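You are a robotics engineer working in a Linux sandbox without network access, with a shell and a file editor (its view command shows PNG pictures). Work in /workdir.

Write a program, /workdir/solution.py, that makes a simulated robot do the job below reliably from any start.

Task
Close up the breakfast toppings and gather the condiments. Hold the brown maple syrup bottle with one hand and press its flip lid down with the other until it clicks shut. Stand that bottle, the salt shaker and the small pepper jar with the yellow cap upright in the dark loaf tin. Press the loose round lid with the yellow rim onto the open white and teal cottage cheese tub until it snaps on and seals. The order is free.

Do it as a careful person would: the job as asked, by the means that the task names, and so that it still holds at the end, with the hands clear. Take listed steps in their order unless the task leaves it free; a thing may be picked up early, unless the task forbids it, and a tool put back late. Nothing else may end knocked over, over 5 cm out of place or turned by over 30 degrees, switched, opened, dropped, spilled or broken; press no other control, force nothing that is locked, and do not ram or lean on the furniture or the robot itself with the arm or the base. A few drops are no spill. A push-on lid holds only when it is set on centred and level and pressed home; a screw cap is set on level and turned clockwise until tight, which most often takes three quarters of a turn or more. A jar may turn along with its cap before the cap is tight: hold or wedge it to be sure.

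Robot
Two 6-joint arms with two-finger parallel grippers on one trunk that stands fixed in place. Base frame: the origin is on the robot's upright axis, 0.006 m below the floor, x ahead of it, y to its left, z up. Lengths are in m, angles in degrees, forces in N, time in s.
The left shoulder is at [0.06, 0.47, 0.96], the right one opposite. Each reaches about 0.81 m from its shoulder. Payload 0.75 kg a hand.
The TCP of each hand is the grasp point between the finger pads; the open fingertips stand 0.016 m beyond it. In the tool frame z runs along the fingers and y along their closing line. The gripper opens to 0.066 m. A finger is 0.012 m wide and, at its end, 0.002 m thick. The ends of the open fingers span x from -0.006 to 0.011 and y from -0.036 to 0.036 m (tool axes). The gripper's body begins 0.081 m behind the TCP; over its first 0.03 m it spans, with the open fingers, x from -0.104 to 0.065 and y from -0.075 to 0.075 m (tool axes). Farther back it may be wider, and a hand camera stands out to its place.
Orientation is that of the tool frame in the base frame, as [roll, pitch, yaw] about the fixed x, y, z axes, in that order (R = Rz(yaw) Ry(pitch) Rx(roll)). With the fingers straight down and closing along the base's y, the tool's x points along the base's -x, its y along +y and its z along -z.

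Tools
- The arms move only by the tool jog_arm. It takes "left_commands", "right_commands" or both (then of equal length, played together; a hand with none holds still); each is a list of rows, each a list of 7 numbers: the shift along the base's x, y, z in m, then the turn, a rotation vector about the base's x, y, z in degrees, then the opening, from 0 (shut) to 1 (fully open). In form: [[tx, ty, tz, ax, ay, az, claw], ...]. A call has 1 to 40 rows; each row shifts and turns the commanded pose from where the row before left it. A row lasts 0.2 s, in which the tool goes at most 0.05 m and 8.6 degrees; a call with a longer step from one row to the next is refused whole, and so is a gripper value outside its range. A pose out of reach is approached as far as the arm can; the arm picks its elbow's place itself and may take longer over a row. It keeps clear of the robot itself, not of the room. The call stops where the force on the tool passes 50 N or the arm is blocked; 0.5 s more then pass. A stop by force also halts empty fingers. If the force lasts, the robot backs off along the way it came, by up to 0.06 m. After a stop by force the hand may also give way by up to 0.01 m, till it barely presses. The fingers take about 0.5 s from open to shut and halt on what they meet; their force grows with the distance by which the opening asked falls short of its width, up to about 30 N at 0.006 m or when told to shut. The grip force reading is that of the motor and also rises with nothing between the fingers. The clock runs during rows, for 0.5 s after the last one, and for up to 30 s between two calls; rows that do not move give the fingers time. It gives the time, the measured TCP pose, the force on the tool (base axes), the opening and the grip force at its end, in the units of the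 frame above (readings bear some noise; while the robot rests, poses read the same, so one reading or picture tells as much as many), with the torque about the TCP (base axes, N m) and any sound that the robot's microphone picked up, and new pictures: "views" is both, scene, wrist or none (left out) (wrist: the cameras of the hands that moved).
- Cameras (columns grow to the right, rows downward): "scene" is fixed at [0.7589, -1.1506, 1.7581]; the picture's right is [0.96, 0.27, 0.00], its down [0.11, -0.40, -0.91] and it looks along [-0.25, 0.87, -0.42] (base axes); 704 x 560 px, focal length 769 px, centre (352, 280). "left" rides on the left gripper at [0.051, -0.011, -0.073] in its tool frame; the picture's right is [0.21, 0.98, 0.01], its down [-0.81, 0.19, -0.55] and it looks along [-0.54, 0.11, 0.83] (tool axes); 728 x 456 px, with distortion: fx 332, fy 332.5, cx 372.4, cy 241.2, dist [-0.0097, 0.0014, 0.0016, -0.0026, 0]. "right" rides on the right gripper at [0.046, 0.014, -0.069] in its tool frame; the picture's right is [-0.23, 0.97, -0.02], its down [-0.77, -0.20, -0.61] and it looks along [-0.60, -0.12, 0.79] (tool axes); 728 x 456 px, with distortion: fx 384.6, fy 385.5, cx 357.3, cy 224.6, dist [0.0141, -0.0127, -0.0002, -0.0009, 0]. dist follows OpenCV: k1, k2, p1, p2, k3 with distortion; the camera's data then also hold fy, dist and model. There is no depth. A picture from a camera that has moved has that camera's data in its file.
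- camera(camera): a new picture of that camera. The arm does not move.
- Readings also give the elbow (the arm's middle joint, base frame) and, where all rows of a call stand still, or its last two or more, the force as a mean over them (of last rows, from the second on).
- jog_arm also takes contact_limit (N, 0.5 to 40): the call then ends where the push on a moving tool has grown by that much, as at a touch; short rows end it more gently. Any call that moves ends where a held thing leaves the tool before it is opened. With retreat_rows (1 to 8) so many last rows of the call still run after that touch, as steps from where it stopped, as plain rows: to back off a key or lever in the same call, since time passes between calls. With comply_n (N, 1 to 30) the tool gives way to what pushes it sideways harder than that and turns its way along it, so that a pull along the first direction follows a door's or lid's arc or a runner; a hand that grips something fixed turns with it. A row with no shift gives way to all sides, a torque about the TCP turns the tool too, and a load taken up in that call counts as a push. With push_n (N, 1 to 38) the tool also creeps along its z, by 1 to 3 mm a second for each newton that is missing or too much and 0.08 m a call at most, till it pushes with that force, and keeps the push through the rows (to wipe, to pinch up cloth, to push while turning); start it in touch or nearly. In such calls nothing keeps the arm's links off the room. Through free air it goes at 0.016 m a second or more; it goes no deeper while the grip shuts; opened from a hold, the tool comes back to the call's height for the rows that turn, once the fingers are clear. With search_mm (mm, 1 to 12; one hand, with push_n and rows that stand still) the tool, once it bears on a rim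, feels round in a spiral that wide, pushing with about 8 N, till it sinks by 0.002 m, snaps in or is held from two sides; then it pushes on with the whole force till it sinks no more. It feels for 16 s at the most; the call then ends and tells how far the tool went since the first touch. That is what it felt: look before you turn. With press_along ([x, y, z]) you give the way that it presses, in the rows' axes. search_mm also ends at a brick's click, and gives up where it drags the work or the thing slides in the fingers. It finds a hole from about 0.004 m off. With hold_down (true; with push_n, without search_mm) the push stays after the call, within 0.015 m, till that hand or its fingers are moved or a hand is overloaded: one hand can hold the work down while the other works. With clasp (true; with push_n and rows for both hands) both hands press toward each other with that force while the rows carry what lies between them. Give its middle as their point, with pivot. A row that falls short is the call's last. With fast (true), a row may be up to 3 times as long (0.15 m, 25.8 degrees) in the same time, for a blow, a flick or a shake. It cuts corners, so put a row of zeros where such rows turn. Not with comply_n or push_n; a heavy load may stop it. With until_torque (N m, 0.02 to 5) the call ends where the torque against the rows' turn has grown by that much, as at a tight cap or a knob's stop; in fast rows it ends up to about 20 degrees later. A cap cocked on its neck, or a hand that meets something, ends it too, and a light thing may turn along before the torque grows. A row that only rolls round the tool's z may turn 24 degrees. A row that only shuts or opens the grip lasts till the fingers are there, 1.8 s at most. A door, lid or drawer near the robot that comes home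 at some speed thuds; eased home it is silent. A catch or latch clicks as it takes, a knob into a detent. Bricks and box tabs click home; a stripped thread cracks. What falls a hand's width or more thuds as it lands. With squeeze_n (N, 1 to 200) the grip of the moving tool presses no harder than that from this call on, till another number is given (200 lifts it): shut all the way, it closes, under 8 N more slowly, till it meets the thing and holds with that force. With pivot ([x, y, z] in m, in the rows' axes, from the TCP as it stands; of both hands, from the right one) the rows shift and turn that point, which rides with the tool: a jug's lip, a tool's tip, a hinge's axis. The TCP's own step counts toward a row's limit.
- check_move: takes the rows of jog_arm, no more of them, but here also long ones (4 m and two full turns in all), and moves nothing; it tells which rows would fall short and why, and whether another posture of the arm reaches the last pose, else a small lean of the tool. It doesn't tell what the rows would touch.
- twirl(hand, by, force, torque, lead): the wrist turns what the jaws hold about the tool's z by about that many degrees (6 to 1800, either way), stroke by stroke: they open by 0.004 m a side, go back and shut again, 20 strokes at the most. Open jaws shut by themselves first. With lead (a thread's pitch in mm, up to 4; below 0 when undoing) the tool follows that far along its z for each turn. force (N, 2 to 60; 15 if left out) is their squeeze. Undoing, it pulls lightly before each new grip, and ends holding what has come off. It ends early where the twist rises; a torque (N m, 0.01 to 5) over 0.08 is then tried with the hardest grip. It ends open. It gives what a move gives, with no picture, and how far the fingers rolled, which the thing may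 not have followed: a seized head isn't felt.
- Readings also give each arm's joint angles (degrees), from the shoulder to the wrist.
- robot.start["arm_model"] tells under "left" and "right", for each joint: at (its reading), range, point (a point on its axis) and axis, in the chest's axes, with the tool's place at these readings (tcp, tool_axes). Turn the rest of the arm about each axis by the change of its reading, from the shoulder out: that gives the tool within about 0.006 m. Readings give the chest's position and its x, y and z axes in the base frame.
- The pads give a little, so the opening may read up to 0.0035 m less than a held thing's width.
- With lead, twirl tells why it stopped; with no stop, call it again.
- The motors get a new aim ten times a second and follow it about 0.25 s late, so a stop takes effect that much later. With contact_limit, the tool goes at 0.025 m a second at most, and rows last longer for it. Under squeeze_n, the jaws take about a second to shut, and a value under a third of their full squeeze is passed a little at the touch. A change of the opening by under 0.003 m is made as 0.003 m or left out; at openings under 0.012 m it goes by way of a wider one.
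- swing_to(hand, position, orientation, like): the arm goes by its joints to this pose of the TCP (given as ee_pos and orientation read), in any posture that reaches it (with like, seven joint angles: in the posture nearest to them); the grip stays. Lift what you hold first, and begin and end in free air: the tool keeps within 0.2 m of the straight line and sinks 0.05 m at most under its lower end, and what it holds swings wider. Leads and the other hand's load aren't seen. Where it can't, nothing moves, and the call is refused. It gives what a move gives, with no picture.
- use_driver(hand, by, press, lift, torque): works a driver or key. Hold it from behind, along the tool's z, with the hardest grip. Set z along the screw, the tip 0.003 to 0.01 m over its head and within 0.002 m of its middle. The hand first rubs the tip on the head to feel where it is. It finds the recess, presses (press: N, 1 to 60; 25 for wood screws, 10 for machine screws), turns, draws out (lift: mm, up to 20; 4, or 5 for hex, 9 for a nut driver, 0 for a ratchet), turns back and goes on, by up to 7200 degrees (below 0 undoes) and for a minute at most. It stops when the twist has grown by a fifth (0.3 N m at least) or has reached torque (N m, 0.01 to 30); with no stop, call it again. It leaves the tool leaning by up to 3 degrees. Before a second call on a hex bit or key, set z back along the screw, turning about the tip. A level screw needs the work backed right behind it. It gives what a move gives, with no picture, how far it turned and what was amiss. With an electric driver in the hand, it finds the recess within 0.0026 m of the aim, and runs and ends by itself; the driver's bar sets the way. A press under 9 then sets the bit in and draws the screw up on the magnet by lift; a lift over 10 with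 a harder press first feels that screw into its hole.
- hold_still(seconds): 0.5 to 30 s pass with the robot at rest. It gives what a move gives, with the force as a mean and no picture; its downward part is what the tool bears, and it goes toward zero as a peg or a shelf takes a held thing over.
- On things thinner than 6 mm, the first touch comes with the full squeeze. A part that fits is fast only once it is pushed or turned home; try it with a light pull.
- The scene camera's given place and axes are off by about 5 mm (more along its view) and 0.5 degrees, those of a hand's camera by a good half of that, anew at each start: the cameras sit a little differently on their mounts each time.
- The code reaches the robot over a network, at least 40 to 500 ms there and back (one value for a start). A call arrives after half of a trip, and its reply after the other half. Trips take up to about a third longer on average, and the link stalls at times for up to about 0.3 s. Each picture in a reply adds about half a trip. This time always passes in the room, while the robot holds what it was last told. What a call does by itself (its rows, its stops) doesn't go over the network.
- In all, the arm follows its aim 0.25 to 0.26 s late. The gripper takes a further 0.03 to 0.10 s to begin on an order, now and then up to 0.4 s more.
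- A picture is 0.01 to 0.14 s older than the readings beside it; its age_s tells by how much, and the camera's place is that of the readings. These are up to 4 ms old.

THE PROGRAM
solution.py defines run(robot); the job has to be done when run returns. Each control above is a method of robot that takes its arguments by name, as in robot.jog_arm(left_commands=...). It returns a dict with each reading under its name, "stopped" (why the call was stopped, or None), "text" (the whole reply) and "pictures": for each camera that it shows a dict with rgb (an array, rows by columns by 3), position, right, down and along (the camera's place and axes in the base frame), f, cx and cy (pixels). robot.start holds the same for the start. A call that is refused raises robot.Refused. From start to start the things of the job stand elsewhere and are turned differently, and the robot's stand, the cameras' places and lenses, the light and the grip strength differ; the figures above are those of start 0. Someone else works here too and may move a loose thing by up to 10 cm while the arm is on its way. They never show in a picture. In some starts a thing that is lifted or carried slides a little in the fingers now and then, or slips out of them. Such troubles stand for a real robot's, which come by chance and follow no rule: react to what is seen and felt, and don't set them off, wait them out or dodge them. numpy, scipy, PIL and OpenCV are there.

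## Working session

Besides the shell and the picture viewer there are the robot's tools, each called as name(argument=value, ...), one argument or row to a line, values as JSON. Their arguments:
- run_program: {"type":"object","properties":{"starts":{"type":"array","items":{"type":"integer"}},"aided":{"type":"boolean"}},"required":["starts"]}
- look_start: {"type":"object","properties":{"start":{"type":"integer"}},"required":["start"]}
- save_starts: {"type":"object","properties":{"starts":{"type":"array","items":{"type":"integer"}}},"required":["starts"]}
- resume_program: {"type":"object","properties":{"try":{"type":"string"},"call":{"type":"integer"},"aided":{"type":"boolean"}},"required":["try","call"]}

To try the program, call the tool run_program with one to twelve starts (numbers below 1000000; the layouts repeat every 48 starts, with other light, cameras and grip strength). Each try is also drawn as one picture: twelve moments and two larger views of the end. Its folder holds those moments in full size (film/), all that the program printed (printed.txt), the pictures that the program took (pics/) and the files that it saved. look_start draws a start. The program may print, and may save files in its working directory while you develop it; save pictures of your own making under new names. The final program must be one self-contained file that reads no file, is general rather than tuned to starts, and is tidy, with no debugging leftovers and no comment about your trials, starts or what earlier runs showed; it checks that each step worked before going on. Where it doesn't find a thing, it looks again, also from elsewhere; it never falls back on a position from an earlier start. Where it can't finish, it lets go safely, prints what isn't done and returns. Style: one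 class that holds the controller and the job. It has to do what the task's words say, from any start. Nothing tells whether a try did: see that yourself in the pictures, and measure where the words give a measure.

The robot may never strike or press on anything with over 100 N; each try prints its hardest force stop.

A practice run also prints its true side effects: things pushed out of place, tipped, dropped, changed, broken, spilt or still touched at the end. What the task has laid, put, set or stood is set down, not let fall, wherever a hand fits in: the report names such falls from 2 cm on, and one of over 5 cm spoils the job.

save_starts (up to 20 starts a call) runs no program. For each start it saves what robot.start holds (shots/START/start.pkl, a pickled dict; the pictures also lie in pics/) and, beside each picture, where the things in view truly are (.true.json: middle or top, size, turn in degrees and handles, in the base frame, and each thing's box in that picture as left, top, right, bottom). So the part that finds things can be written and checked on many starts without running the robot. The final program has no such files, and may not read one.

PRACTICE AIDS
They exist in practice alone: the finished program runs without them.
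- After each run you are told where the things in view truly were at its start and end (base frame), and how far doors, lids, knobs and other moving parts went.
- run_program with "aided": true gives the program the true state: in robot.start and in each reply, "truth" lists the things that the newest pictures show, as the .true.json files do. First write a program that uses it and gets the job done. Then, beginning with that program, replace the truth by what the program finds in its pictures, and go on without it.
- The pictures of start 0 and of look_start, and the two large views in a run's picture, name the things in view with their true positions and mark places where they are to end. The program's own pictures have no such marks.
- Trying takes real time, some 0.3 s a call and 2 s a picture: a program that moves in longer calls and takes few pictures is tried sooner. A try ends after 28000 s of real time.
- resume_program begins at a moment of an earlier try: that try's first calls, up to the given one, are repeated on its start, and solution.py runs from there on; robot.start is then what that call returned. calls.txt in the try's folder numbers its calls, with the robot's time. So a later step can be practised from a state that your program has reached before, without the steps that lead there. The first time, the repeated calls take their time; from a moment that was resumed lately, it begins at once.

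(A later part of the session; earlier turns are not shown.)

```bash
cd /workdir/dev && cat parts/30_map.py parts/40_things.py
```

```text
#CONSTANTS

# The map of the counter: its corners and the size of a cell. Things that are no part of the job
# are taken to be at most as high as CLUTTER_HEIGHT.
MAP_LOW, MAP_HIGH, CELL, CLUTTER_HEIGHT = np.array([-0.05, -1.15]), np.array([0.9, 1.15]), 0.0025, 0.09
#FUNCTIONS

def blur(image, width):
    return cv2.GaussianBlur(image, (0, 0), width)


def on_map(layer, points):
    """A layer of the counter's map at any number of points."""
    cells = np.rint((points[..., :2] - MAP_LOW) / CELL).astype(int)
    return layer[cells[..., 0].clip(0, layer.shape[0] - 1), cells[..., 1].clip(0, layer.shape[1] - 1)]

#INIT
        self.grey = {}
        self.clutter = None
        self.inward, self.edge = heading(0.0), PLATFORM_FRONT
#BODY

    # ---------------------------------------------------------------- the counter

    def find_bare(self, views, grid):
        """For each view, the cells of the map in which it sees the bare counter.

        Those have the counter's colour, and speckles that lie alike in a view from elsewhere.
        """
        layers, window = [], (9, 9)
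        for view in views:
            pixels, sight = project(view, grid), unit(grid - view.position).astype(np.float32)
            seen = (sample(view.free, pixels / 4) > 8) & (sight[..., 2] < -0.3)
            colour = sample(blur(view.rgb.astype(np.float32), 0.6), pixels)
            light = np.log(colour.mean(2) + 20)
            slope = np.array(np.gradient(blur(light, 0.7) - blur(light, 2.5)))
            slope *= seen / np.sqrt((slope**2).sum(0) + 0.003**2)
            layers.append(SimpleNamespace(seen=seen, slope=slope, run=sight[..., :2] / sight[..., 2:],
                                          colour=cv2.medianBlur(colour, 5), likeness=0 * light))
        for a, b in combinations(layers, 2):
            if (a.seen & b.seen).sum() > 500:
                xx, yy = (cv2.blur(both, window) for both in a.slope * b.slope)
                xy = cv2.blur(a.slope[0] * b.slope[1] + a.slope[1] * b.slope[0], window)
                likeness = (xx + yy - cv2.magnitude(xx - yy, xy)) * (cv2.magnitude(*cv2.split(a.run - b.run)) > 0.2)
                a.likeness, b.likeness = np.maximum(a.likeness, likeness), np.maximum(b.likeness, likeness)
        for camera in UNKNOWNS:
            colours = np.vstack([layer.colour[layer.likeness > 0.6]
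                                 for view, layer in zip(views, layers) if view.camera == camera])
            self.grey[camera] = np.median(colours, 0) if len(colours) > 500 else np.full(3, 140, np.float32)
        bare = []
        for view, layer in zip(views, layers):
            tint = layer.colour / self.grey[view.camera]
            fits = ((blur(layer.likeness, 1.5) > 0.38) & (np.ptp(tint, axis=2) < 0.2)
                    & (np.abs(tint.mean(2) - 0.95) < 0.45))
            bare.append(cv2.morphologyEx(fits.astype(np.uint8), cv2.MORPH_OPEN, np.ones((7, 7))))
        return bare

    def map_counter(self):
        """Find how high things may stand in each cell of the map, and the counter's front edge."""
        grid = level_grid(MAP_LOW, MAP_HIGH, CELL, self.counter)
        bare = self.find_bare(self.views, grid)
        heights = np.full(grid[::2, ::2].shape[:2], CLUTTER_HEIGHT, np.float32)
        for height in np.arange(CLUTTER_HEIGHT - 0.015, -0.001, -0.015):
            points = grid[::2, ::2] + height * UP
            heights[sum(on_map(own, on_level(view.position, points - view.position, self.counter))
                        for view, own in zip(self.views, bare)) > 1] = max(height, 0)
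        self.clutter = cv2.resize(cv2.medianBlur(heights, 3), grid.shape[1::-1], interpolation=cv2.INTER_NEAREST)
        self.find_edge(grid)

    def find_edge(self, grid):
        """Find the front edge roughly as the border of the bare cells, then as a step to the dark."""
        labels, _ = ndimage.label(ndimage.binary_opening(self.clutter < 0.001, np.ones((9, 9))))
        spots = grid[labels == np.bincount(labels[labels > 0]).argmax()][::7]
        angles = np.arange(-60, 61) * DEG
        depths = spots @ heading(angles).T
        edges = np.percentile(depths, 0.5, axis=0)
        best = (depths < edges + 0.03).sum(0).argmax()
        angle, edge = angles[best], edges[best]
        anchor = spots[depths[:, best] < edge + 0.01].mean(0)
        for reach in (1, 0.2):
            turns, shifts = (part.ravel() * reach for part in np.mgrid[-1:1:21j, -1:1:21j])
            inward = heading(angle + 2.5 * DEG * turns)[:, None]
            centres = anchor + 0.025 * shifts[:, None, None] * inward
            points = centres + np.cross(UP, inward) * np.linspace(-0.7, 0.7, 140)[:, None]
            step = np.zeros(len(points))
            for view in self.views:
                if (view.position - anchor) @ heading(angle) > 0:
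                    light = np.minimum(view.rgb[..., 1] / self.grey[view.camera][1], 0.9).astype(np.float32)
                    inner, outer = (sample(light, project(view, points + side * (0.001 + 0.002 * reach) * inward))
                                    for side in (1, -1))
                    step += ((inner - outer) * (inner * outer > 0)).sum(1)
            anchor, angle = centres[step.argmax(), 0], bearing(inward[step.argmax(), 0])
        self.inward = heading(angle)
        self.edge = anchor @ self.inward
#CONSTANTS

# Colours as ranges of log brightness, log red/green and log green/blue, relative to the counter.
COLOURS = {None: ((0, 0, 0), (0, 0, 0)), "white": ((0.0, -0.18, -0.16), (2, 0.06, 0.02)),
           "pale": ((-0.45, -0.15, -0.15), (0.35, 0.08, 0.05)), "grey": ((-2, -0.15, -0.15), (0.05, 0.1, 0.1)),
           "dark": ((-1.1, -0.08, -0.16), (-0.27, 0.08, 0.03)),
           "yellow": ((-0.5, -0.02, 0.25), (2, 0.25, 3)), "orange": ((-0.6, 0.2, 0.35), (2, 0.6, 3)),
           "brown": ((-1.0, 0.08, 0.03), (0, 0.5, 1))}

# Shapes as rings from the foot up: height, half length and half width in mm, squareness, whether the
# ring shows as an edge, and the colour from there to the next ring.
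SHAPES = {
    "tin": ((2, 117, 52, 20, True, "dark"), (70, 130, 66, 20, False, None), (74, 134.7, 70, 16, True, None),
            (75.5, 126, 61.5, 24, True, "dark")),
    "bottle": ((2, 37, 23.5, 2.6, True, None), (45, 37.5, 23.5, 2.6, False, "brown"),
               (108, 38.8, 24.2, 2.6, False, "brown"), (157, 18.5, 18.5, 2, False, None),
               (164, 20, 20, 2, True, "orange"), (178, 20, 20, 2, True, "orange")),
    "tub": ((1, 38.5, 38.5, 2, True, None), (15, 40, 40, 2, False, "white"), (118, 48.3, 48.3, 2, True, "white")),
    "lid": ((1, 52.2, 52.2, 2, True, "yellow"), (9, 52, 52, 2, True, "yellow"), (8.2, 41.5, 41.5, 2, True, None),
            (8.2, 36.5, 36.5, 2, True, "white")),
    "upturned lid": ((1, 52, 52, 2, True, "yellow"), (10, 52.2, 52.2, 2, True, None), (9.9, 50, 50, 2, False, None),
                     (2, 48, 48, 2, False, "yellow")),
    "jar": ((4, 22, 22, 2, True, None), (78, 22.8, 22.8, 2, False, None), (92, 21, 21, 2, True, "yellow"),
            (110.5, 20.3, 20.3, 2, True, "yellow")),
    "salt": ((3, 18, 18, 2, True, "pale"), (57, 17.5, 17.5, 2, True, "grey"), (74, 17.5, 17.5, 2, True, "grey"),
             (85, 17.8, 17.8, 2, True, None), (92, 9, 9, 2, False, None)),
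    "flap": ((-4, 20, 20, 2, True, "orange"), (4, 20, 20, 2, True, "orange"))}
SHAPES["shut bottle"] = (*SHAPES["bottle"][:-1], (186.5, 20, 20, 2, True, "orange"))

# Half length, half width and height of the things, which grow with the workplace: these are their
# sizes on a counter of the height FULL_SCALE.
SIZES = {"tin": (0.1347, 0.07, 0.0755), "bottle": (0.0388, 0.0248, 0.1793), "tub": (0.0483, 0.0483, 0.1178),
         "lid": (0.0528, 0.0528, 0.0103), "jar": (0.0232, 0.0232, 0.1115), "salt": (0.0227, 0.0227, 0.0948)}
FULL_SCALE, TIN_FLOOR = 0.928, 0.005
HINGE = np.array([0, 0.0199, 0.1803])
#FUNCTIONS

def mesh(thing):
    shut = thing.name == "bottle" and thing.flap < 10 * DEG
    return shape_mesh("shut " * int(shut) + "upturned " * thing.upturned + thing.name)


@cache
def shape_mesh(name):
    """Rings of points over a shape, with its normals and its directions round and up."""
    rings, circle = SHAPES[name], heading(np.arange(0.5, 40) * np.pi / 20)
    rings = ((rings[0][0], 1, 1, 2, False, rings[0][5]), *rings, (rings[-1][0], 1, 1, 2, False, None))
    loops = [(circle / np.linalg.norm(circle, power, axis=1)[:, None] * [x, y, 0] + z * UP) / 1000
             for z, x, y, power, _, _ in rings]
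    rows = []
    for low, high, below, above in zip(loops, loops[1:], rings, rings[1:]):
        count = round(np.linalg.norm(high - low, axis=1).mean() / (0.004 + rings[1][1] / 12000))
        parts = [((step + 0.5) / count, False, below[5]) for step in range(count)]
        for part, crease, colour in parts + [(0, True, None)] * below[4] + [(1, True, None)] * above[4]:
            points = low + part * (high - low)
            around = unit(np.roll(points, -1, 0) - np.roll(points, 1, 0))
            rows.append((points, np.cross(around, high - low), around, unit(high - low), crease, COLOURS[colour]))
    return [np.array(column) for column in zip(*rows)]


def outline(thing, eye):
    """What an eye sees of a thing, in the thing's own frame: edges with their directions, and spots
    with their colours."""
    points, normals, around, upward, crease, colour = mesh(thing)
    facing = (((eye - thing.position) @ thing.axes / thing.size - points) * normals).sum(2)
    onward = np.roll(facing, -1, 1)
    rim, front = (facing * onward < 0) & ~crease[:, None], (facing > 0) & crease[:, None]
    part = (facing[rim] / (facing[rim] - onward[rim]))[:, None]
    sides = points[rim] + part * (np.roll(points, -1, 1)[rim] - points[rim])
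    creases, once = np.unique(points[front].round(5), axis=0, return_index=True)
    rows, columns = np.nonzero((facing > 0) & colour.any((1, 2))[:, None])
    chosen = np.linspace(0, len(rows) - 1, min(len(rows), 47)).astype(int)
    return (np.vstack([sides, creases]), np.vstack([upward[rim], around[front][once]]),
            points[rows[chosen], columns[chosen]], colour[rows[chosen]])


def edge_layers(image):
    """Cosine and sine of twice the edges' direction, scaled by how much an edge stands out."""
    x, y = cv2.Scharr(image, -1, 1, 0, scale=1 / 32), cv2.Scharr(image, -1, 0, 1, scale=1 / 32)
    xx, yy, xy = (cv2.transform(both, np.ones((1, 3))) for both in (x * x, y * y, x * y))
    strength = 0.5 * (xx + yy) + blur(xx + yy, 2.5) + 0.03**2
    return blur(cv2.merge([(yy - xx) / strength, -2 * xy / strength]), 0.8)


def flap_pose(bottle, angle):
    """The middle and the axes of the bottle's flip lid when it stands open by an angle."""
    axes = bottle.axes @ rotation([-angle, 0, 0])
    return bottle.position + bottle.size[2] * (bottle.axes @ HINGE + axes @ [0, -0.0207, 0.0025]), axes


def changed(record, **changes):
    return SimpleNamespace(**{**vars(record), **changes})


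def fit_of(thing):
    return thing.fit


def middle(thing):
    return thing.position + mesh(thing)[0][-1, 0, 2] / 2 * thing.size[2] * thing.axes[:, 2]


def tub_top(tub):
    return tub.position + tub.size[2] * SIZES["tub"][2] * UP


def tilt(thing):
    return np.arccos(np.clip(thing.axes[2, 2], -1, 1))


def moved(thing, shift=0.0, turn=np.eye(3), pivot=None):
    """A thing shifted, and turned about a pivot or its middle."""
    pivot = middle(thing) if pivot is None else pivot
    return changed(thing, position=pivot + turn @ (thing.position - pivot) + shift, axes=turn @ thing.axes)

#INIT
        self.things = {}
        self.random = np.random.default_rng(0)
#BODY

    # ---------------------------------------------------------------- finding things

    def rate(self, thing, views, grain, positions, frames):
        """How well poses near a thing's own fit the pictures, seen `grain` metres to a pixel.

        Gives for each pose the summed fit and how many views' worth of the thing was in sight.
        """
        fit, sight = np.zeros((2, len(positions)))
        for view in views:
            limit = np.array(view.rgb.shape[1::-1])
            distance = np.linalg.norm(middle(thing) - view.position)
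            corners = project(view, thing.position + mesh(thing)[0][::3, ::10] * thing.size @ thing.axes.T)
            if (sample(view.free, corners / 4) > distance).mean() < 0.2:
                continue
            edges, directions, spots, colours = outline(thing, view.position)
            pixels = project(view, positions[:, None] + np.vstack([edges, spots]) @ frames.swapaxes(-1, -2))
            ends = project(view, thing.position + np.array([edges, edges + 0.001 * directions]) * thing.size @ thing.axes.T)
            slants = heading(2 * bearing(ends[1] - ends[0]))[:, :2]
            shrink = max(1.0, grain * view.lens[0, 0] / distance)
            low = np.clip(pixels.min(0).min(0) - 6 * shrink, 0, limit - 40).astype(int)
            high = np.clip(pixels.max(0).max(0) + 6 * shrink, low + 40, limit).astype(int)
            size = np.ceil((high - low) / shrink).astype(int)
            image = cv2.resize(view.rgb[low[1]:high[1], low[0]:high[0]], size, interpolation=cv2.INTER_AREA)
            image = np.log((blur(image / self.grey[view.camera], 0.6) + 0.15) / 1.15)
            seen, count = sample(view.free, pixels / 4) > distance, len(edges)
            pixels = (pixels - low + 0.5) * size / (high - low) - 0.5
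            along = (sample(edge_layers(image), pixels[:, :count]) * slants).sum(2)
            fit += (along * seen[:, :count]).mean(1)
            sight += seen[:, :count].mean(1)
            if len(spots):
                red, green, blue = cv2.split(sample(image, pixels[:, count:]))
                tint = np.array([(red + green + blue) / 3, red - green, green - blue])
                inside = np.minimum(tint - colours.T[:, :1], colours.T[:, 1:] - tint).min(0)
                fit += 0.15 * (np.clip(inside / 0.04, -1, 1) * seen[:, count:]).mean(1)
        return fit, sight

    def refine(self, thing, views, shift, turn, grains, stretch=0.0, pivot=None):
        """Improve a thing's pose and size by trying random changes of about the given sizes."""
        spread = np.r_[shift, turn, stretch, stretch]
        for grain in grains:
            centre = middle(thing) if pivot is None else pivot
            changes = self.random.normal(size=(60, 8)) * spread
            changes = np.vstack([changes, -changes])
            turns = Rotation.from_rotvec(changes[:, 3:6]).as_matrix()
            fit, _ = self.rate(thing, views, grain, centre + turns @ (thing.position - centre) + changes[:, :3],
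                               turns @ thing.axes * thing.size * np.exp(changes[:, None, [6, 6, 7]]))
            best = changes[np.argsort(-fit)[:14]]
            step, spread = best.mean(0), 0.3 * spread + 0.7 * np.sqrt((best**2).mean(0))
            size = np.clip(thing.size * np.exp(step[[6, 6, 7]]), *np.array([0.88, 1.12]) * self.counter / FULL_SCALE)
            thing = changed(moved(thing, step[:3], rotation(step[3:6]), centre), size=size)
        return self.judge(thing, views)

    def judge(self, thing, views):
        fit, sight = self.rate(thing, views, 0.0015, thing.position[None], thing.axes * thing.size)
        return changed(thing, fit=fit[0] / (sight[0] + 0.2 * max(len(views), 1)**0.5), sight=sight[0])

    def unhidden(self, views, thing):
        """The views with those parts struck out in which other things stand before a thing."""
        def cover(view, other, rows=slice(None)):
            pixels = project(view, other.position + mesh(other)[0][rows] * other.size @ other.axes.T)
            hull = cv2.convexHull(np.int32(pixels.reshape(-1, 2) / 4))
            return cv2.fillConvexPoly(np.zeros(view.free.shape, np.uint8), hull, 1) > 0

        views = [changed(view, free=view.free.copy()) for view in views]
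        for view, other in product(views, self.things.values()):
            above = other.position[2] - thing.position[2]
            its, own = (np.linalg.norm((one.position - view.position)[:2]) for one in (other, thing))
            if other.name == "tin" and thing.name in GRIPS and self.in_tin(thing):
                rim = mesh(other)[0][:, 0, 2] > SIZES["tin"][2] - 0.001
                view.free[cover(view, other) & ~cover(view, other, rim)] = 0
            elif above > 0.08 or above > -0.08 and its < own and other.name not in (thing.name, "tin", "lid"):
                view.free[cover(view, other)] = 0
        return views

    def over_counter(self, points, margin=0.0):
        return points @ self.inward > self.edge + margin

    def support(self, name, points):
        """The height at which a thing would rest at some points."""
        height = np.where(self.over_counter(points), self.counter, PLATFORM_TOP)
        if name == "tin":
            return height
        tin = self.things["tin"]
        inside = (np.abs((points - tin.position) @ tin.axes) < tin.size * SIZES["tin"])[..., :2].all(-1)
        if name == "lid":
            top = tub_top(self.things["tub"])
            height = np.where(np.linalg.norm((points - top)[..., :2], axis=-1) < 0.035, top[2] - 0.004, height)
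        return np.where(inside, self.counter + TIN_FLOOR, height)

    def search(self, thing, views, allowed, stretch=0.0):
        """The place among the allowed cells of the map where a thing fits best, resting as it does now."""
        length, width, height = SIZES[thing.name]
        grain = 0.002 + 0.045 * length
        yaws = np.linspace(0, np.pi, max(1, round(2 * (length - width) / grain - 2)), endpoint=False)
        if np.sin(tilt(thing)) > 0.2:
            grain = 0.0045
            yaws = np.arange(0, 2 * np.pi, 6 * grain / max(height, 2 * length))
        spots = level_grid(MAP_LOW, MAP_HIGH, 1.7 * grain, middle(thing)[2] - self.support(thing.name, middle(thing)))
        spots = spots[on_map(allowed, spots)]
        spots[:, 2] += self.support(thing.name, spots)
        tiles = spots[:, :2] // (0.04 + 14 * grain)
        found = [self.judge(thing, views)]
        for tile in np.unique(tiles, axis=0):
            own, guesses = spots[(tiles == tile).all(1)], []
            clear = self.unhidden(views, moved(thing, own.mean(0) - middle(thing)))
            for yaw in yaws:
                guess = moved(thing, own.mean(0) - middle(thing), rot_z(yaw))
                positions = guess.position + own - own.mean(0)
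                fit, sight = self.rate(guess, clear, grain, positions, guess.axes * thing.size)
                fit /= sight + 1
                guesses.append(changed(guess, position=positions[fit.argmax()], fit=fit.max()))
            found.append(max(guesses, key=fit_of))
        found.sort(key=fit_of, reverse=True)
        return max((self.fit_resting(guess, views, stretch, True) for guess in found[:8]
                    if guess.fit >= 0.6 * found[0].fit - 0.1), key=fit_of)

    def fit_resting(self, thing, views, stretch=0.0, turn=False):
        """Fit a thing where it rests: its place and, if asked, its size and how it is turned."""
        length, width, _ = SIZES[thing.name]
        turn = (turn and (length != width or np.sin(tilt(thing)) > 0.2)) * min(0.007 / length, 0.18)
        thing = self.refine(thing, self.unhidden(views, thing), (0.004, 0.004, 0), (0, 0, turn),
                            np.geomspace(0.002 + 0.03 * length, 0.001, 9), stretch)
        rivals = [other for name, other in self.things.items() if name != thing.name and {name, thing.name} <= {*GRIPS}]
        mistaken = any(np.linalg.norm(other.position - thing.position) < 0.025 for other in rivals)
        return changed(thing, fit=0.0) if mistaken else thing

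    def find_flap(self, bottle, views):
        """The bottle turned so that its hinge is where the open flip lid shows, with that lid's angle."""
        def flap(turn, angle, grain):
            guess = changed(bottle, axes=bottle.axes @ rot_z(turn * DEG), flap=angle * DEG)
            position, axes = flap_pose(guess, guess.flap)
            lid = changed(bottle, name="flap", position=position, axes=axes)
            fit, sight = self.rate(lid, views, grain, position[None], axes * lid.size)
            return fit[0] / (sight[0] + 0.3), turn, angle, guess

        _, turn, angle, _ = max(flap(turn, angle, 0.004) for turn in (0, 180) for angle in range(6, 151, 12))
        for step in (6, 3, 1.5):
            _, turn, angle, best = max(flap(turn + a * step, angle + b * step, 0.0005 * step)
                                         for a, b in product((-1, 0, 1), repeat=2))
        if angle < 12:
            return changed(bottle, flap=max(angle, 1) * DEG)
        return best

    def find_things(self):
        """Search the map's taken cells within the arms' reach for all things of the job."""
        grid = level_grid(MAP_LOW, MAP_HIGH, CELL, self.counter)
        reach = np.min([np.linalg.norm((grid - SHOULDER[hand][0])[..., :2], axis=2) for hand in HANDS], 0)
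        depth = CELL * ndimage.distance_transform_edt(ndimage.maximum_filter(self.clutter, 9))
        allowed = (reach < 0.78) & self.over_counter(grid, 0.015) & (depth < 0.15)
        self.things = {}
        for name, (_, width, _) in SIZES.items():
            guess = SimpleNamespace(name=name, position=self.counter * UP + (self.edge + 0.01) * self.inward, axes=np.eye(3),
                                    size=np.full(3, self.counter / FULL_SCALE), flap=2.0 * (name == "bottle"), upturned=False)
            thing = self.search(guess, self.views, allowed & (depth > max(0.8 * width - 0.02, 0)),
                                0.04 if name == "salt" else 0.01)
            self.things[name] = changed(thing, usual=thing.fit)
            allowed &= np.linalg.norm(grid - thing.position, axis=2) > width + 0.01
        self.things["bottle"] = self.find_flap(self.things["bottle"], self.views)
```

```bash
cd /workdir/dev && cat parts/50_plan.py
```

```text
#CONSTANTS

# The top of the trunk's platform, its front and its half width.
PLATFORM_TOP, PLATFORM_FRONT, PLATFORM_SIDE = 0.833, 0.18, 0.6

# The tilts at which things that have fallen come to rest: lying, or leaning on something.
FALLEN = {"salt": (93, 60, 30), "jar": (90, 60, 30), "bottle": (90, 65, 45, 25)}
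#FUNCTIONS

def outside(*distances):
    """The distance to a box, given the distances beyond its faces along each axis."""
    distances = np.array(distances)
    return np.sqrt((np.maximum(distances, 0)**2).sum(0)) + np.minimum(distances.max(0), 0)


def distance_to(thing, points):
    x, y, z = np.moveaxis((points - thing.position) @ thing.axes / thing.size, -1, 0)
    length, width, height = SIZES[thing.name]
    if thing.name == "tin":
        wall = outside(np.abs(x) - length + 0.03, np.abs(y) - width + 0.03) - 0.03
        inner = np.interp(z, (0.005, height), (0.024, 0.009))
        return thing.size[0] * outside(np.maximum(wall, -inner - wall), z - height)
    if thing.name == "bottle":
        length, width = (np.interp(z, (0.108, 0.157), (half, 0.02)) for half in (length, width))
    return thing.size[0] * outside(np.hypot(np.maximum(np.abs(x) - length + width, 0), y) - width,
                                   np.abs(z - height / 2) - height / 2)


def distance_to_flap(bottle, points):
    centre, axes = flap_pose(bottle, bottle.flap)
    x, y, z = np.moveaxis((points - centre) @ axes, -1, 0)
    return outside(np.hypot(x, y) - 0.022, np.abs(z) - 0.005)


def distance_to_platform(points):
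    x, y, z = np.moveaxis(points, -1, 0)
    return outside(x - PLATFORM_FRONT, np.abs(y) - PLATFORM_SIDE, z - PLATFORM_TOP)


def skin(thing):
    """Points spread over a thing."""
    return thing.position + mesh(thing)[0][:, ::5].reshape(-1, 3) * thing.size @ thing.axes.T


def carried(thing, pose):
    """A thing that is given in the tool frame, in the base frame."""
    return changed(thing, position=pose[0] + pose[1] @ thing.position, axes=pose[1] @ thing.axes)


def in_tool(thing, pose):
    return changed(thing, position=(thing.position - pose[0]) @ pose[1], axes=pose[1].T @ thing.axes)


def nearer_hand(point):
    return "left" if point[1] > 0 else "right"


def strain(path):
    """A cost for postures near the joints' limits or with a straight elbow or wrist."""
    low = np.r_[JOINT_LOW[:2], 35 * DEG, JOINT_LOW[3], 22 * DEG, JOINT_LOW[5]]
    return 2 * np.exp(-np.minimum(path - low, JOINT_HIGH - path) / DEG / [5, 5, 6, 5, 7, 5]).sum(-1)


def squeeze(gap, scale=0.008):
    """A cost for passing close to something."""
    return 4 * np.exp(np.minimum(-gap / scale, 20))

#INIT
        self.load = dict.fromkeys(HANDS)
        self.clutter_gaps = {}
        self.doubts = set()
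#BODY

    # ---------------------------------------------------------------- planning moves

    def map_obstacles(self):
        """Keep the distances to what stands on the counter besides the things of the job."""
        grid = level_grid(MAP_LOW, MAP_HIGH, CELL, self.counter)
        foreign = self.over_counter(grid, 0.015)
        for thing in self.things.values():
            foreign &= ~ndimage.binary_fill_holes(distance_to(thing, grid) < 0.035)
        for low, high in ((0.02, 0.04), (0.05, 0.07), (0.08, CLUTTER_HEIGHT)):
            taken = ndimage.binary_opening(foreign & (self.clutter > low), np.ones((5, 5)))
            self.clutter_gaps[high] = np.float32(CELL * ndimage.distance_transform_edt(~taken) - 0.015)

    @contextmanager
    def supposing(self, name, thing):
        """Plan as if a thing stood elsewhere, or were gone."""
        known = self.things
        self.things = {key: value for key, value in {**known, name: thing}.items() if value}
        try:
            yield
        finally:
            self.things = known

    def platform_gaps(self, hand, path, points):
        """Distances of an arm's points to the platform: the true ones, or those by which the robot guards itself."""
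        gaps = distance_to_platform(points)
        for index in np.flatnonzero(gaps[:, :2 * len(FINGER)].min(1) < 0.05):
            q = path[index]
            position, axes = forward(self.shoulder[hand], q)
            read, read_axes = forward(SHOULDER[hand], q - self.joint_errors(hand, q))
            guarded = distance_to_platform(read + (points[index] - position) @ axes @ read_axes.T) - 0.003
            gaps[index, :HAND_BALLS] = np.minimum(gaps[index], guarded)[:HAND_BALLS]
        return gaps

    def crowding(self, hand, path, opening, load=None, touch=(), other=None, scale=0.008):
        """For each posture, a cost for how near the arm and its load come to anything.

        The fingers may meet what `touch` names. `other` holds the balls of the other arm.
        """
        balls = np.array([self.arm_balls(hand, q, width)[:-4] for q, width in zip(path, np.broadcast_to(opening, len(path)))])
        if load:
            points = np.array([skin(carried(load, forward(self.shoulder[hand], q))) for q in path])
            balls = np.concatenate([balls, np.pad(points, ((0, 0), (0, 0), (0, 1)))], 1)
        points, radii = balls[..., :3], balls[..., 3]
        x, y, z = np.moveaxis(points, -1, 0)
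        gaps = {name: distance_to(thing, points) for name, thing in self.things.items()}
        if "bottle" in self.things and self.things["bottle"].flap > 30 * DEG:
            gaps["flap"] = distance_to_flap(self.things["bottle"], points)
        gaps["counter"] = outside(self.edge - points @ self.inward, z - self.counter)
        gaps["platform"] = self.platform_gaps(hand, path, points)
        gaps["head"] = np.hypot(x + 0.19, y) - 0.1
        if other is not None:
            gaps["arm"] = (cdist(other[:, :3], points.reshape(-1, 3)) - other[:, 3:]).min(0).reshape(x.shape)
        for name in set(touch) & set(gaps):
            gaps[name][:, :2 * len(FINGER)] = 1
        clutter = np.min([outside(on_map(layer, points), z - self.counter - height)
                          for height, layer in self.clutter_gaps.items()], 0)
        return (squeeze((np.min(list(gaps.values()), 0) - radii).min(1), scale)
                + np.clip(2 - (clutter - radii).min(1) / 0.01, 0, 4))

    def trace(self, hand, poses):
        """The postures for a row of tool poses, or None unless the arm passes smoothly through them."""
        path = []
        for position, axes in poses:
            q = inverse(self.shoulder[hand], position, axes)
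            if q is None or q[4] < 15 * DEG or (path and np.abs(q - path[-1]).max() > 50 * DEG):
                return None
            path.append(q)

    def balls(self, hand):
        return self.arm_balls(hand, self.posture(hand), self.reading[hand + "_width"])

    def way_cost(self, hand, path):
        """The cost of a free move: its length, its nearness to things, a load that tilts or leaves the counter."""
        load, path = self.load[hand], np.array(path)
        cost = self.crowding(hand, path, max(self.opening[hand], self.reading[hand + "_width"]), load,
                             other=self.balls(OTHER[hand]), scale=0.012)
        cost = cost + 10 * np.maximum(cost - 3, 0) + 0.2 * strain(path)
        if load:
            positions, frames = map(np.array, zip(*(forward(self.shoulder[hand], q) for q in path)))
            cost += np.interp(positions @ self.inward - self.edge, (-0.03, 0.05), (0.4, 0))
            if load.name != "lid":
                cost += (np.linalg.norm(frames @ self.pose(hand)[1][2] - UP, axis=1) / 0.45)**4
        return (cost + 0.05).sum()

    def kept_upright(self, hand, path):
        """A path with the wrist turned, as far as it can be, so that the load does not tilt."""
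        upright, poses = self.pose(hand)[1][2], [forward(self.shoulder[hand], q) for q in path]
        for part in (1, 0.7, 0.4):
            level = [rotation(part * righting(axes @ upright)) @ axes for _, axes in poses]
            traced = self.trace(hand, [(position + HAND * (new - old)[:, 2], new)
                                       for (position, old), new in zip(poses, level)])
            if traced is not None and np.abs(traced - path)[[0, -1]].max() < 20 * DEG:
                return list(traced)
        return path

    def go(self, hand, goal):
        """Move freely to a posture: up and in as far as needed, across, and down again."""
        self.recover_aim(hand)
        start, step = self.posture(hand), 0.025 if self.load[hand] else 0.04
        ends = []
        for q in (start, goal):
            position = forward(self.shoulder[hand], q)[0]
            paths = (self.straight_path(hand, q, position + rise * UP - back * heading(q[0]), step=0.025)
                     for rise, back in product((0, 0.05, 0.1, 0.16, 0.24), (0, 0.07, 0.15)) if rise or back)
            ends.append([(self.way_cost(hand, path), path) for path in ([q], *paths) if path])
        best, route = np.inf, None
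        for (leave, out), (arrive, back) in sorted(product(*ends), key=lambda pair: pair[0][0] + pair[1][0]):
            if leave + arrive < best:
                across = self.joint_path(hand, out[-1], back[-1], step)
                if self.load[hand] and self.load[hand].name != "lid":
                    across = self.kept_upright(hand, across)
                if leave + arrive + 0.05 * len(across) < best:
                    cost = leave + arrive + self.way_cost(hand, across)
                    if cost < best:
                        best, route = cost, out + across + back[::-1] + [goal]
        require(best < 80, "no free way for the arm")
        self.move(hand, route, rest=1)

    def harmless(self, hand, stop):
        """Whether a move may go on after a stop. With a stretched elbow, friction alone reads as a great force."""
        return ("left the tool" in stop and not self.load[hand]
                or "passed its limit" in stop and self.posture(hand)[2] < STRETCHED
                or "was blocked" in stop and np.linalg.norm(self.reading[hand + "_contact_force"]) < 12)

    def move(self, hand, path, **options):
        """Follow a path to its end, or to within a few millimetres of it where the arm can go no further."""
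        require(path, "a move is out of reach")
        for _ in range(3):
            if self.follow({hand: path}, **options):
                return
            stop, gaps = self.reading["stopped"] or "", np.abs(np.array(path) - self.posture(hand)).max(1)
            if not stop and np.linalg.norm(forward(self.shoulder[hand], path[-1])[0] - self.pose(hand)[0]) < 0.009:
                return
            require(self.harmless(hand, stop), f"a move fell short: {stop or 'out of reach'}")
            if gaps[-1] < 2 * DEG:
                return
            path = path[gaps.argmin():]
        raise RuntimeError("a move keeps being stopped")

    def line(self, hand, position, axes=None, step=0.015, tolerance=None):
        """Move the tool in a straight line."""
        path = self.straight_path(hand, self.posture(hand), position, axes, step)
        self.move(hand, path, rest=2 if tolerance else 0)
        if tolerance:
            self.settle(hand, path[-1], tolerance)

    def rise(self, hand, height, tolerance=None):
        """Raise the tool, drawing it in where it cannot go straight up."""
        q, position = self.posture(hand), self.pose(hand)[0]
        goals = [position + height * UP - back * heading(q[0]) for back in (0, 0.015, 0.03, 0.06)]
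        goal = next((goal for goal in goals if self.straight_path(hand, q, goal)), goals[-1])
        self.line(hand, goal, tolerance=tolerance)

    def park(self, hand):
        home = inverse(SHOULDER[hand], SHOULDER[hand][0] + [0.22, 0, 0.27], tool_axes(0, 10 * DEG))
        if np.abs(self.posture(hand) - home).max() > 5 * DEG:
            self.go(hand, home)

    # ---------------------------------------------------------------- looking again

    def viewpoints(self, hand, target, distance, count):
        """Postures from which a hand's camera sees a point from different sides, with their costs."""
        options, radial = [], bearing(target - SHOULDER[hand][0])
        sight = unit([0, 0, 0.03] - self.mount[hand])
        for turn, lean, roll, far in self.random.uniform((-1.3, 0, -2.8, 0), (1.3, 1.2, 2.8, 1), (400, 4)):
            axes = tool_axes(radial + turn, lean, roll)
            path = self.trace(hand, [(target - axes @ (self.mount[hand] + (distance + 0.4 * far**3) * sight), axes)])
            if path is not None:
                slant = np.arccos(-(axes @ sight)[2])
                options.append((6 * far**3 + (abs(slant - 0.55) / 0.35)**3, path[0], axes @ sight))
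        if not options:
            return []
        costs, postures, sights = map(np.array, zip(*options))
        costs += strain(postures) + self.crowding(hand, postures, OPENING, scale=0.03)**3
        chosen, q = [], self.posture(hand)
        for _ in range(count):
            best = (costs + 0.3 * np.abs(postures - q).max(1)).argmin()
            q = postures[best]
            chosen.append((costs[best], q))
            costs += 3 * np.maximum(1 - np.linalg.norm(sights - sights[best], axis=1) / 0.8, 0)
        return [option for option in chosen if option[0] < 15]

    def look_at(self, target, distance=0.25, count=2, hand=None):
        """Picture a point from several sides."""
        hand = hand or nearer_hand(target)
        views = []
        self.park(OTHER[hand])
        self.opening[hand] = OPENING
        for _, q in self.viewpoints(hand, target, distance, count):
            self.go(hand, q)
            views += self.take_pictures([hand], scene=not views)
        return views

    def search_near(self, thing, views, radius):
        """Search for a thing round the place where it is thought to be."""
        grid = level_grid(MAP_LOW, MAP_HIGH, CELL, middle(thing)[2])
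        solid = self.over_counter(grid) | (np.abs(grid[..., :2]) < (PLATFORM_FRONT, PLATFORM_SIDE)).all(2)
        return self.search(thing, views, solid & (np.linalg.norm(grid - middle(thing), axis=2) < radius))

    def notice(self, views):
        """Follow things that the pictures show to have moved. Tells whether there are any."""
        riders = [thing for thing in self.things.values() if self.in_tin(thing)]
        for thing in [thing for thing in self.things.values() if not self.in_tin(thing)]:
            here = self.fit_resting(thing, views)
            if here.sight > 0.5 and here.fit < 0.6 * thing.usual:
                found = self.search_near(thing, self.unhidden(views, thing), 0.12)
                before = self.judge(found, [view for view in self.views[:3] if view.camera == "scene"])
                shift, least = found.position - thing.position, max(here.fit + 0.15, before.fit + 0.12)
                if found.fit > max(0.7 * thing.usual, least) and np.linalg.norm(shift) > 0.008:
                    for other in [found, *(moved(rider, shift) for rider in riders if thing.name == "tin")]:
                        self.things[other.name] = other
                        self.doubts.add(other.name)
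                    return True
        return False

    def convincing(self, thing):
        """Whether a fit is good enough to go by. In the dark tin things show less well, the glass shaker least."""
        return thing.fit > thing.usual * (0.75 if not self.in_tin(thing) else 0.48 if thing.name == "salt" else 0.6)

    def locate(self, name, hand=None):
        """Find a thing anew from near by. If it is not there, look farther round and for it lying."""
        self.doubts.discard(name)
        thing, views = self.things[name], []
        guesses = [thing]
        for radius, distance, count in ((0.03, 0.24, 2), (0.15, 0.3, 3), (0.33, 0.38, 3)):
            views += self.look_at(middle(thing), distance, count, hand)
            found = max((self.search_near(guess, views, radius) for guess in guesses), key=fit_of)
            if self.convincing(found):
                if name in FALLEN and tilt(found) > 0.2:
                    found = self.refine(found, views, [0.002] * 3, [0.05] * 3, np.geomspace(0.003, 0.001, 12))
                self.things[name] = self.find_flap(found, views) if found.flap else found
                self.notice(views)
                return
            foot = np.r_[middle(thing)[:2], self.support(name, middle(thing))]
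            guesses = [changed(thing, position=foot + thing.size[0] * SIZES[name][1] * np.sin(angle * DEG) * UP
                               - SIZES[name][2] / 2 * np.sin(angle * DEG) * heading(np.pi / 2), axes=rotation([-angle * DEG, 0, 0]))
                       for angle in (0, *FALLEN.get(name, ()))]
            if name == "lid":
                guesses = [changed(guesses[0], upturned=upturned) for upturned in (False, True)]
        raise RuntimeError(f"the {name} is not to be seen")
```

```bash
cd /workdir/dev && cat parts/60_carry.py parts/70_flap.py
```

```text
#CONSTANTS

# Where things are gripped: the height, the width there, the leans of the tool, and the sides from which
# it may come. On the bottle's cap the fingers keep clear of the flip lid's hinge and thumb tab.
GRIPS = {"jar": ((0.072, 0.046, range(0, 76, 15), range(0, 360, 20)),),
         "salt": ((0.068, 0.037, range(0, 76, 15), range(0, 360, 20)),),
         "bottle": ((0.1, 0.0495, range(50, 81, 10), (0, 180)),
                    (0.169, 0.04, range(0, 76, 15), (*range(54, 127, 18), *range(225, 316, 18))))}
PAD = 0.009
#FUNCTIONS

def grip_pose(thing, grip, back=0.0, rise=0.0):
    """The tool's pose for a grip on a thing, drawn back along itself or raised."""
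    axes = thing.axes @ tool_axes(grip.side, grip.lean, grip.roll)
    point = thing.position + grip.height * thing.size[2] * thing.axes[:, 2]
    return point + rise * UP - (PAD + back) * axes[:, 2], axes


def stand_off(thing, grip):
    """How far the tool has to be drawn back for the fingers to be clear of a thing."""
    length, _, height = SIZES[thing.name]
    return 0.025 + min((height - grip.height) / max(np.cos(grip.lean), 0.1), length / max(np.sin(grip.lean), 0.1))


def pair_cost(pick, place):
    """The cost of two like grips and of the wrist's swing between them, which must not go the long way round."""
    swing = np.abs(pick.path[0] - place.path[0])
    return pick.cost + place.cost + (swing[3] / (130 * DEG))**4 if swing[5] < 160 * DEG else np.inf

#INIT
        self.put_back = None
        self.failures = []
#BODY

    # ---------------------------------------------------------------- carrying things

    def lift_height(self, thing):
        return SIZES["tin"][2] * thing.size[2] + 0.02 if self.in_tin(thing) else 0.03

    def in_tin(self, thing):
        return self.support(thing.name, middle(thing)) == self.counter + TIN_FLOOR

    def grip_cost(self, grip):
        thing, hand = grip.thing, grip.hand
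        with self.supposing(thing.name, thing):
            near = self.crowding(hand, grip.path, grip.width + 0.018, touch=[thing.name]).max()
            if thing.flap:
                near = max(near, 2 * self.crowding(hand, grip.path[1:2], grip.width, touch=[thing.name], scale=0.004)[0])
        if grip.lift[0]:
            shift = grip_pose(thing, grip, *grip.lift)[0] - grip_pose(thing, grip)[0]
            near = max(near, self.standing_cost(moved(thing, 0.8 * shift))) + 10 * grip.lift[0]
        failures = self.failures.count((thing.name, hand, grip.lean, grip.roll))
        return strain(grip.path).max() + 0.3 * (grip.lean / (45 * DEG) - 0.7)**2 + near + 0.3 * failures**2

    def grips(self, thing, wanted=None):
        """The usable grips on a thing as it stands. Grips that hold it alike have the same key."""
        found, lift = {}, self.lift_height(thing)
        for hand, (height, width, leans, sides), roll in product(HANDS, GRIPS[thing.name], (0, 180)):
            for lean, side in product(leans, sides):
                key = (hand, height, lean, roll, side * (thing.name == "bottle"))
                if wanted is not None and key not in wanted:
                    continue
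                for back in (0, 0.015, 0.03, 0.06) if lean >= 30 else [0]:
                    grip = SimpleNamespace(hand=hand, height=height, width=width * thing.size[0], thing=thing,
                                           side=side * DEG, lean=lean * DEG, roll=roll * DEG,
                                           lift=(back, lift - back * np.cos(lean * DEG)))
                    offsets = (grip.lift, (0, 0), (stand_off(thing, grip) / 2, 0), (stand_off(thing, grip), 0))
                    grip.path = self.trace(hand, (grip_pose(thing, grip, *offset) for offset in offsets))
                    if grip.path is not None:
                        grip.cost = self.grip_cost(grip)
                        if grip.cost < (found[key].cost if key in found else 7):
                            found[key] = grip
                        if grip.path[0][2] > STRETCHED:
                            break
        return found

    def standing_cost(self, thing):
        """A cost for how near a thing would stand to others."""
        points = skin(thing)
        gap = min(distance_to(other, points).min() for other in self.things.values() if other.name != thing.name)
        return squeeze(gap, 0.006 if self.in_tin(thing) else 0.015)

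    def free_stands(self, thing, yaws):
        """Poses between the arms in which a thing may be stood for a while, with their costs."""
        along = np.cross(UP, self.inward)
        spots = [(self.edge + depth) * self.inward + side * along + self.counter * UP
                 for depth, side in product((0.055, 0.1, 0.145), np.arange(-0.25, 0.26, 0.05))]
        spots = [(8 * max(np.linalg.norm(spot - SHOULDER[hand][0]) - 0.5 for hand in HANDS), spot) for spot in spots
                 if min(on_map(layer, spot) for layer in self.clutter_gaps.values()) > 0.05]
        spots += [(4, np.array([PLATFORM_FRONT - 0.06, y, PLATFORM_TOP])) for y in (-0.06, 0.06)]
        stands = [(cost, changed(thing, position=spot, axes=rot_z(yaw))) for (cost, spot), yaw in product(spots, yaws)]
        stands = [(cost + 3 * self.standing_cost(stand), stand) for cost, stand in stands if not self.in_tin(stand)]
        return sorted((option for option in stands if option[0] < 6), key=first)

    def best_carry(self, picks, goals):
        """The cheapest pair of like grips on a thing where it is and at one of its goals."""
        best = (np.inf, None, None)
        for cost, goal in sorted(goals, key=first):
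            wanted = {key for key, pick in picks.items() if cost + pick.cost + 0.3 < best[0]}
            for key, place in self.grips(goal, wanted).items():
                best = min(best, (cost + pair_cost(picks[key], place), picks[key], place), key=first)
        return best

    def plan_carry(self, name, goals):
        """Grips that take a thing to a goal, or else to a stand from which it can go on."""
        thing = self.things[name]
        picks = self.grips(thing)
        best = self.best_carry(picks, goals)
        if best[0] > 6:
            places = {}
            for cost, goal in sorted(goals, key=first)[:24]:
                for key, place in self.grips(goal).items():
                    places[key] = min(places.get(key, np.inf), cost + place.cost)
            floor = 3 + min(places.values(), default=np.inf) + min((pick.cost for pick in picks.values()), default=np.inf)
            for cost, stand in self.free_stands(thing, np.arange(8 if name == "bottle" else 1) * 45 * DEG)[:40]:
                if floor + cost + 1 < best[0]:
                    grips = self.grips(stand)
                    onward = min((grip.cost + places.get(key, np.inf) for key, grip in grips.items()), default=np.inf)
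                    for key in grips.keys() & picks.keys():
                        total = 3 + cost + pair_cost(picks[key], grips[key]) + onward
                        best = min(best, (total, picks[key], grips[key]), key=first)
        require(best[1], f"no grip takes the {name} to its place")
        return best

    def confirm(self, name, hand):
        """Check from close by that nothing was moved, and give the thing as this hand's camera sees it."""
        thing, views = self.things[name], self.take_pictures([hand], scene=True)
        require(not self.notice(views), "something was moved")
        seen = self.fit_resting(thing, [view for view in views if view.camera == hand])
        shift = seen.position - thing.position
        require(seen.sight < 0.4 or seen.fit > 0.4 * thing.usual and np.linalg.norm(shift) < 0.015,
                f"the {name} is not where it was")
        self.things[name] = moved(thing, np.clip(2 * seen.sight - 0.6, 0, 1) * shift)
        return self.things[name]

    def grasp(self, grip):
        hand, name = grip.hand, grip.thing.name
        self.park(OTHER[hand])
        self.opening[hand] = OPENING
        self.go(hand, grip.path[-1])
        thing = self.confirm(name, hand)
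        self.opening[hand] = min(grip.width + 0.02, OPENING)
        self.line(hand, *grip_pose(thing, grip, stand_off(thing, grip) - 0.01), tolerance=0.002)
        self.line(hand, *grip_pose(thing, grip), step=0.01, tolerance=0.0012)
        width = self.set_fingers(hand, 0)
        require(abs(width - grip.width) < 0.009, f"the fingers missed the {name}")

    def release(self, hand, back):
        """Open the fingers, as wide as there is room, and draw them back."""
        self.load[hand], least = None, min(self.reading[hand + "_width"] + 0.018, OPENING)
        narrow, wide = self.crowding(hand, [self.posture(hand)] * 2, [least, OPENING])
        self.set_fingers(hand, OPENING if wide < min(narrow, 2) else least)
        position, axes = self.pose(hand)
        self.line(hand, position - back * axes[:, 2], step=0.01)

    def check_load(self, hand):
        """Measure how the carried thing sits in the fingers, in case it has slid."""
        views = self.take_pictures([hand], scene=True)
        load, (position, axes), pads = self.load[hand], self.pose(hand), np.array([0, 0, PAD])
        require(self.reading[hand + "_width"] > 0.002, f"the {load.name} slipped out")
        require(not self.notice(views), "something was moved")
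        views = [changed(view, position=(view.position - position) @ axes, axes=axes.T @ view.axes) for view in views]

        def slide(fit):
            return np.linalg.norm(skin(fit) - skin(load), axis=1).max()

        fits = (self.refine(moved(load, 0, rot_y(turn), pads), views, (0.005, 0.001, 0.005), (0.01, 0.08, 0.01),
                            np.geomspace(0.003, 0.0006, 14), pivot=pads) for turn in (0, 0, -0.35, 0.35))
        best = max(fits, key=lambda fit: fit.fit - 2 * slide(fit))
        if best.fit > max(0.5 * load.usual, self.judge(load, views).fit + 0.05) and slide(best) > 0.005:
            self.load[hand] = best

    def set_down(self, place):
        """Stand the carried thing upright where a grip has it, and see that it stays there."""
        hand, goal = place.hand, place.thing
        self.go(hand, place.path[0])
        self.check_load(hand)
        axes, load = grip_pose(goal, place)[1], self.load[hand]
        axes = rotation(righting(axes @ load.axes[:, 2])) @ axes
        position = goal.position - axes @ load.position
        above = position + self.lift_height(goal) * UP
        path = self.trace(hand, [(above, axes)])
        if path is not None and (path[0][2] > STRETCHED or not place.lift[0]):
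            self.line(hand, above, axes, tolerance=0.003)
        self.line(hand, position + 0.012 * UP, axes, step=0.012, tolerance=0.002)
        self.line(hand, position - 0.003 * UP, axes, step=0.004)
        self.things[goal.name] = goal
        self.release(hand, stand_off(goal, place))
        self.placed.add(goal.name)
        self.locate(goal.name, hand)

    def pick_up(self, pick):
        self.grasp(pick)
        self.placed.discard(pick.thing.name)
        thing = self.things.pop(pick.thing.name)
        self.load[pick.hand] = in_tool(thing, self.pose(pick.hand))
        return thing

    def carry(self, name, goals):
        """Take a thing one stage towards the best of its goals."""
        _, pick, place = self.plan_carry(name, goals)
        self.failures.append((name, pick.hand, pick.lean, pick.roll))
        thing = self.pick_up(pick)
        self.put_back = partial(self.set_down, pick)
        self.line(pick.hand, *grip_pose(thing, pick, *pick.lift), step=0.008)
        self.set_down(place)
        self.failures.pop()

    def plan_righting(self, thing):
        """A grip on a fallen thing, and the stages in which it is tipped up over its foot."""
        side, (height, width, _, _) = bearing(-thing.axes[2]), GRIPS[thing.name][-1]
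        pivot = thing.position + thing.size[0] * SIZES[thing.name][1] * thing.axes @ heading(side)
        ways = []
        for swing, x, y in product(range(-180, 181, 45), *[(0, -0.03, 0.03)] * 2):
            stages = [moved(thing, part * np.array([x, y, 0]), rot_z(part**1.5 * swing * DEG) @ rotation(part * righting(thing.axes[:, 2])), pivot)
                      for part in np.linspace(0, 1, 10)]
            ground = self.support(thing.name, stages[-1].position + 0.035 * heading(np.arange(6.0)))
            if np.ptp(ground) == 0:
                stages[-1].position[2] = ground[0]
                ways.append((max(map(self.standing_cost, stages[5:])) + abs(swing) / 120 + 300 * height * np.hypot(x, y), stages))
        best = (np.inf, None, None)
        for (cost, stages), hand, lean, roll in product(sorted(ways, key=first), HANDS, range(30, 106, 15), (0, 180)):
            if cost < best[0]:
                grip = SimpleNamespace(hand=hand, height=height, width=width * thing.size[0], thing=thing, side=side, lean=lean * DEG, roll=roll * DEG)
                back = stand_off(thing, grip)
                poses = [grip_pose(thing, grip, back), *(grip_pose(stage, grip) for stage in stages), grip_pose(stages[-1], grip, back), grip_pose(stages[-1], grip, rise=self.lift_height(stages[-1]))]
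                cost += self.steps_cost(hand, [(*pose, grip.width + 0.012) for pose in poses], [thing.name])
                if cost < best[0]:
                    best = (cost, changed(grip, path=self.trace(hand, poses)[::-1]), stages)
        require(best[0] < 30, f"the {thing.name} cannot be stood up")
        return best

    def stand_up(self, name):
        _, grip, stages = self.plan_righting(self.things[name])
        self.pick_up(grip)
        self.put_back = None
        for stage in stages[1:]:
            self.line(grip.hand, *grip_pose(stage, grip, rise=0.003), step=0.008)
        self.set_down(changed(grip, thing=stages[-1]))

    def slots(self, name):
        """Poses of a thing in the tin, with costs that allow for the things that are still to come."""
        tin, places = self.things["tin"], np.linspace(0.072, -0.072, 13)
        away = tin.position - SHOULDER[nearer_hand(tin.position)][0]
        axes = tin.axes if away @ tin.axes[:, 0] > 0 else tin.axes @ rot_z(np.pi)
        others = [self.things[other] for other in GRIPS if other != name]
        taken = [(other.position - tin.position) @ axes[:, 0] / tin.size[0] for other in others if self.in_tin(other)]
        later = [other.name for other in others if not self.in_tin(other)]

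        def slot(name, x, y, yaw):
            return changed(self.things[name], position=tin.position + axes @ (tin.size * [x, y, TIN_FLOOR]),
                           axes=axes @ rot_z(yaw * DEG))

        @cache
        def reach(name, x):
            grips = (self.grips(slot(name, x, 0, yaw)) for yaw in ((90, 270) if name == "bottle" else [0]))
            return min((grip.cost for own in grips for grip in own.values()), default=12)

        def outlook(x, rest):
            cost = 2 * squeeze(np.diff(sorted([x, *taken, *rest])).min() - 0.047, 0.006) if rest else 0
            if cost > 4:
                return np.inf
            return cost + sum(reach(other, place) + (place > x) * (1 if other == "bottle" else 12)
                              for other, place in zip(later, rest))

        slots = []
        for x in places:
            own = min(outlook(x, rest) for rest in permutations(places, len(later)))
            for y, yaw in product([0], range(0, 360, 20)) if name == "bottle" else product((-0.01, 0, 0.01), [0]):
                cost = self.standing_cost(slot(name, x, y, yaw))
                if cost < 2 and own < np.inf:
                    slots.append((own + 2 * cost, slot(name, x, y, yaw)))
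        slots.sort(key=first)
        return [(cost - slots[0][0], pose) for cost, pose in slots[:60]]
#CONSTANTS

# The way of the fingertips that swings the flip lid over, behind and above its hinge, and the distances
# from the hinge at which they then press.
SWEEP = ((0.058, 0.045), (0.058, -0.004), (0.036, 0.002), (0.018, 0.018), (0.0, 0.028), (-0.016, 0.026),
         (-0.026, 0.02), (-0.032, 0.016))
LEVERS = (0.029, 0.035, 0.04)
#FUNCTIONS

def by_hinge(bottle, behind, above):
    return bottle.position + bottle.axes @ (HINGE * bottle.size[2] + [0, behind * bottle.size[2], above])


def sweep_poses(bottle, stance):
    axes = bottle.axes @ stance
    return [(by_hinge(bottle, *point) - FINGERTIP * axes[:, 2], axes) for point in SWEEP]


def pressing_pose(bottle, stance, lever):
    """The tool's pose with the lowest corner of its fingertips just over the flip lid."""
    axes = bottle.axes @ stance
    return by_hinge(bottle, -lever, 0.012) - axes @ [0.009 if axes[2, 0] < 0 else -0.005, 0, FINGERTIP], axes

#BODY

    # ---------------------------------------------------------------- the bottle's flip lid

    def plan_shutting(self, bottle):
        """The cheapest grip on the bottle's body with a stance in which the other hand shuts its lid."""
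        height, _, leans, sides = GRIPS["bottle"][0]
        holds = self.grips(bottle, set(product(HANDS, [height], leans, (0, 180), sides)))
        holds = sorted(holds.values(), key=lambda grip: grip.cost)
        hands, best = {OTHER[grip.hand] for grip in holds}, (np.inf, None, None)
        for hand, turn, lean, roll in product(sorted(hands), range(-45, 46, 15), (35, 45, 55, 65), (0, 180)):
            stance = tool_axes((turn - 90) * DEG, lean * DEG, roll * DEG)
            ramp = np.arctan2(-stance[1, 2], -stance[2, 2]) - roll / 15 * DEG
            path = self.trace(hand, sweep_poses(bottle, stance)) if ramp > bottle.flap - 112 * DEG else None
            if path is None:
                continue
            for hold in holds:
                cost = hold.cost + strain(path).max() + (turn / 45)**2 + (lean / 50)**4
                if hold.hand != hand and cost < best[0]:
                    other = self.arm_balls(hold.hand, hold.path[1], hold.width)
                    with self.supposing("bottle", bottle):
                        cost += self.crowding(hand, path, 0, touch=["bottle", "flap"], other=other).max()
                    best = min(best, (cost, hold, stance), key=first)
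        return best

    def push(self, hand, force, towards=None, rest=3):
        """Bear down with the fingertips, at rest or on a level way."""
        path = [] if towards is None else self.straight_path(
            hand, self.posture(hand), np.r_[towards[:2], self.pose(hand)[0][2]], step=0.008)
        self.crept.add(hand)
        self.follow({hand: path or []}, rest, push_n=force, press_along=[0, 0, -1])

    def press(self, hand, sound):
        """Press down ever harder until a sound is heard, and tell whether it was.

        The arm relaxes before it rises, so that the fingertips drag nothing along.
        """
        for force in (12, 22, 30, 35):
            self.push(hand, force, rest=18)
            if sound in self.heard:
                break
        self.push(hand, 12, rest=12)
        self.push(hand, 1, rest=18)
        self.rise(hand, 0.04, tolerance=0.008)
        return sound in self.heard

    def shut_bottle(self):
        """Hold the bottle where both hands reach it, swing its lid over and press it until it clicks."""
        bottle = self.things["bottle"]
        cost, hold, stance = self.plan_shutting(bottle)
        if cost > 4:
            goals, least = [], cost - 2
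            for own, stand in self.free_stands(bottle, np.arange(-40, 221, 20) * DEG):
                if own < least:
                    goals.append((own + self.plan_shutting(stand)[0], stand))
                    least = min(least, goals[-1][0])
            if least < cost - 2:
                self.carry("bottle", [(2 * own, stand) for own, stand in goals if own < min(least + 2, cost - 2)])
                return
        require(hold, "the bottle cannot be reached with both hands")
        self.grasp(hold)
        hand, bottle = OTHER[hold.hand], self.things["bottle"]
        self.opening[hand] = 0
        self.go(hand, self.trace(hand, sweep_poses(bottle, stance))[0])
        for position, axes in sweep_poses(bottle, stance)[1:-1]:
            self.line(hand, position, axes, step=0.006)
        for lever in LEVERS:
            self.line(hand, *pressing_pose(bottle, stance, lever), step=0.006, tolerance=0.003)
            if self.press(hand, "click"):
                self.things["bottle"] = changed(bottle, flap=0)
                break
        self.park(hand)
        self.release(hold.hand, stand_off(bottle, hold))
        require(self.things["bottle"].flap == 0, "the flip lid did not click")
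```

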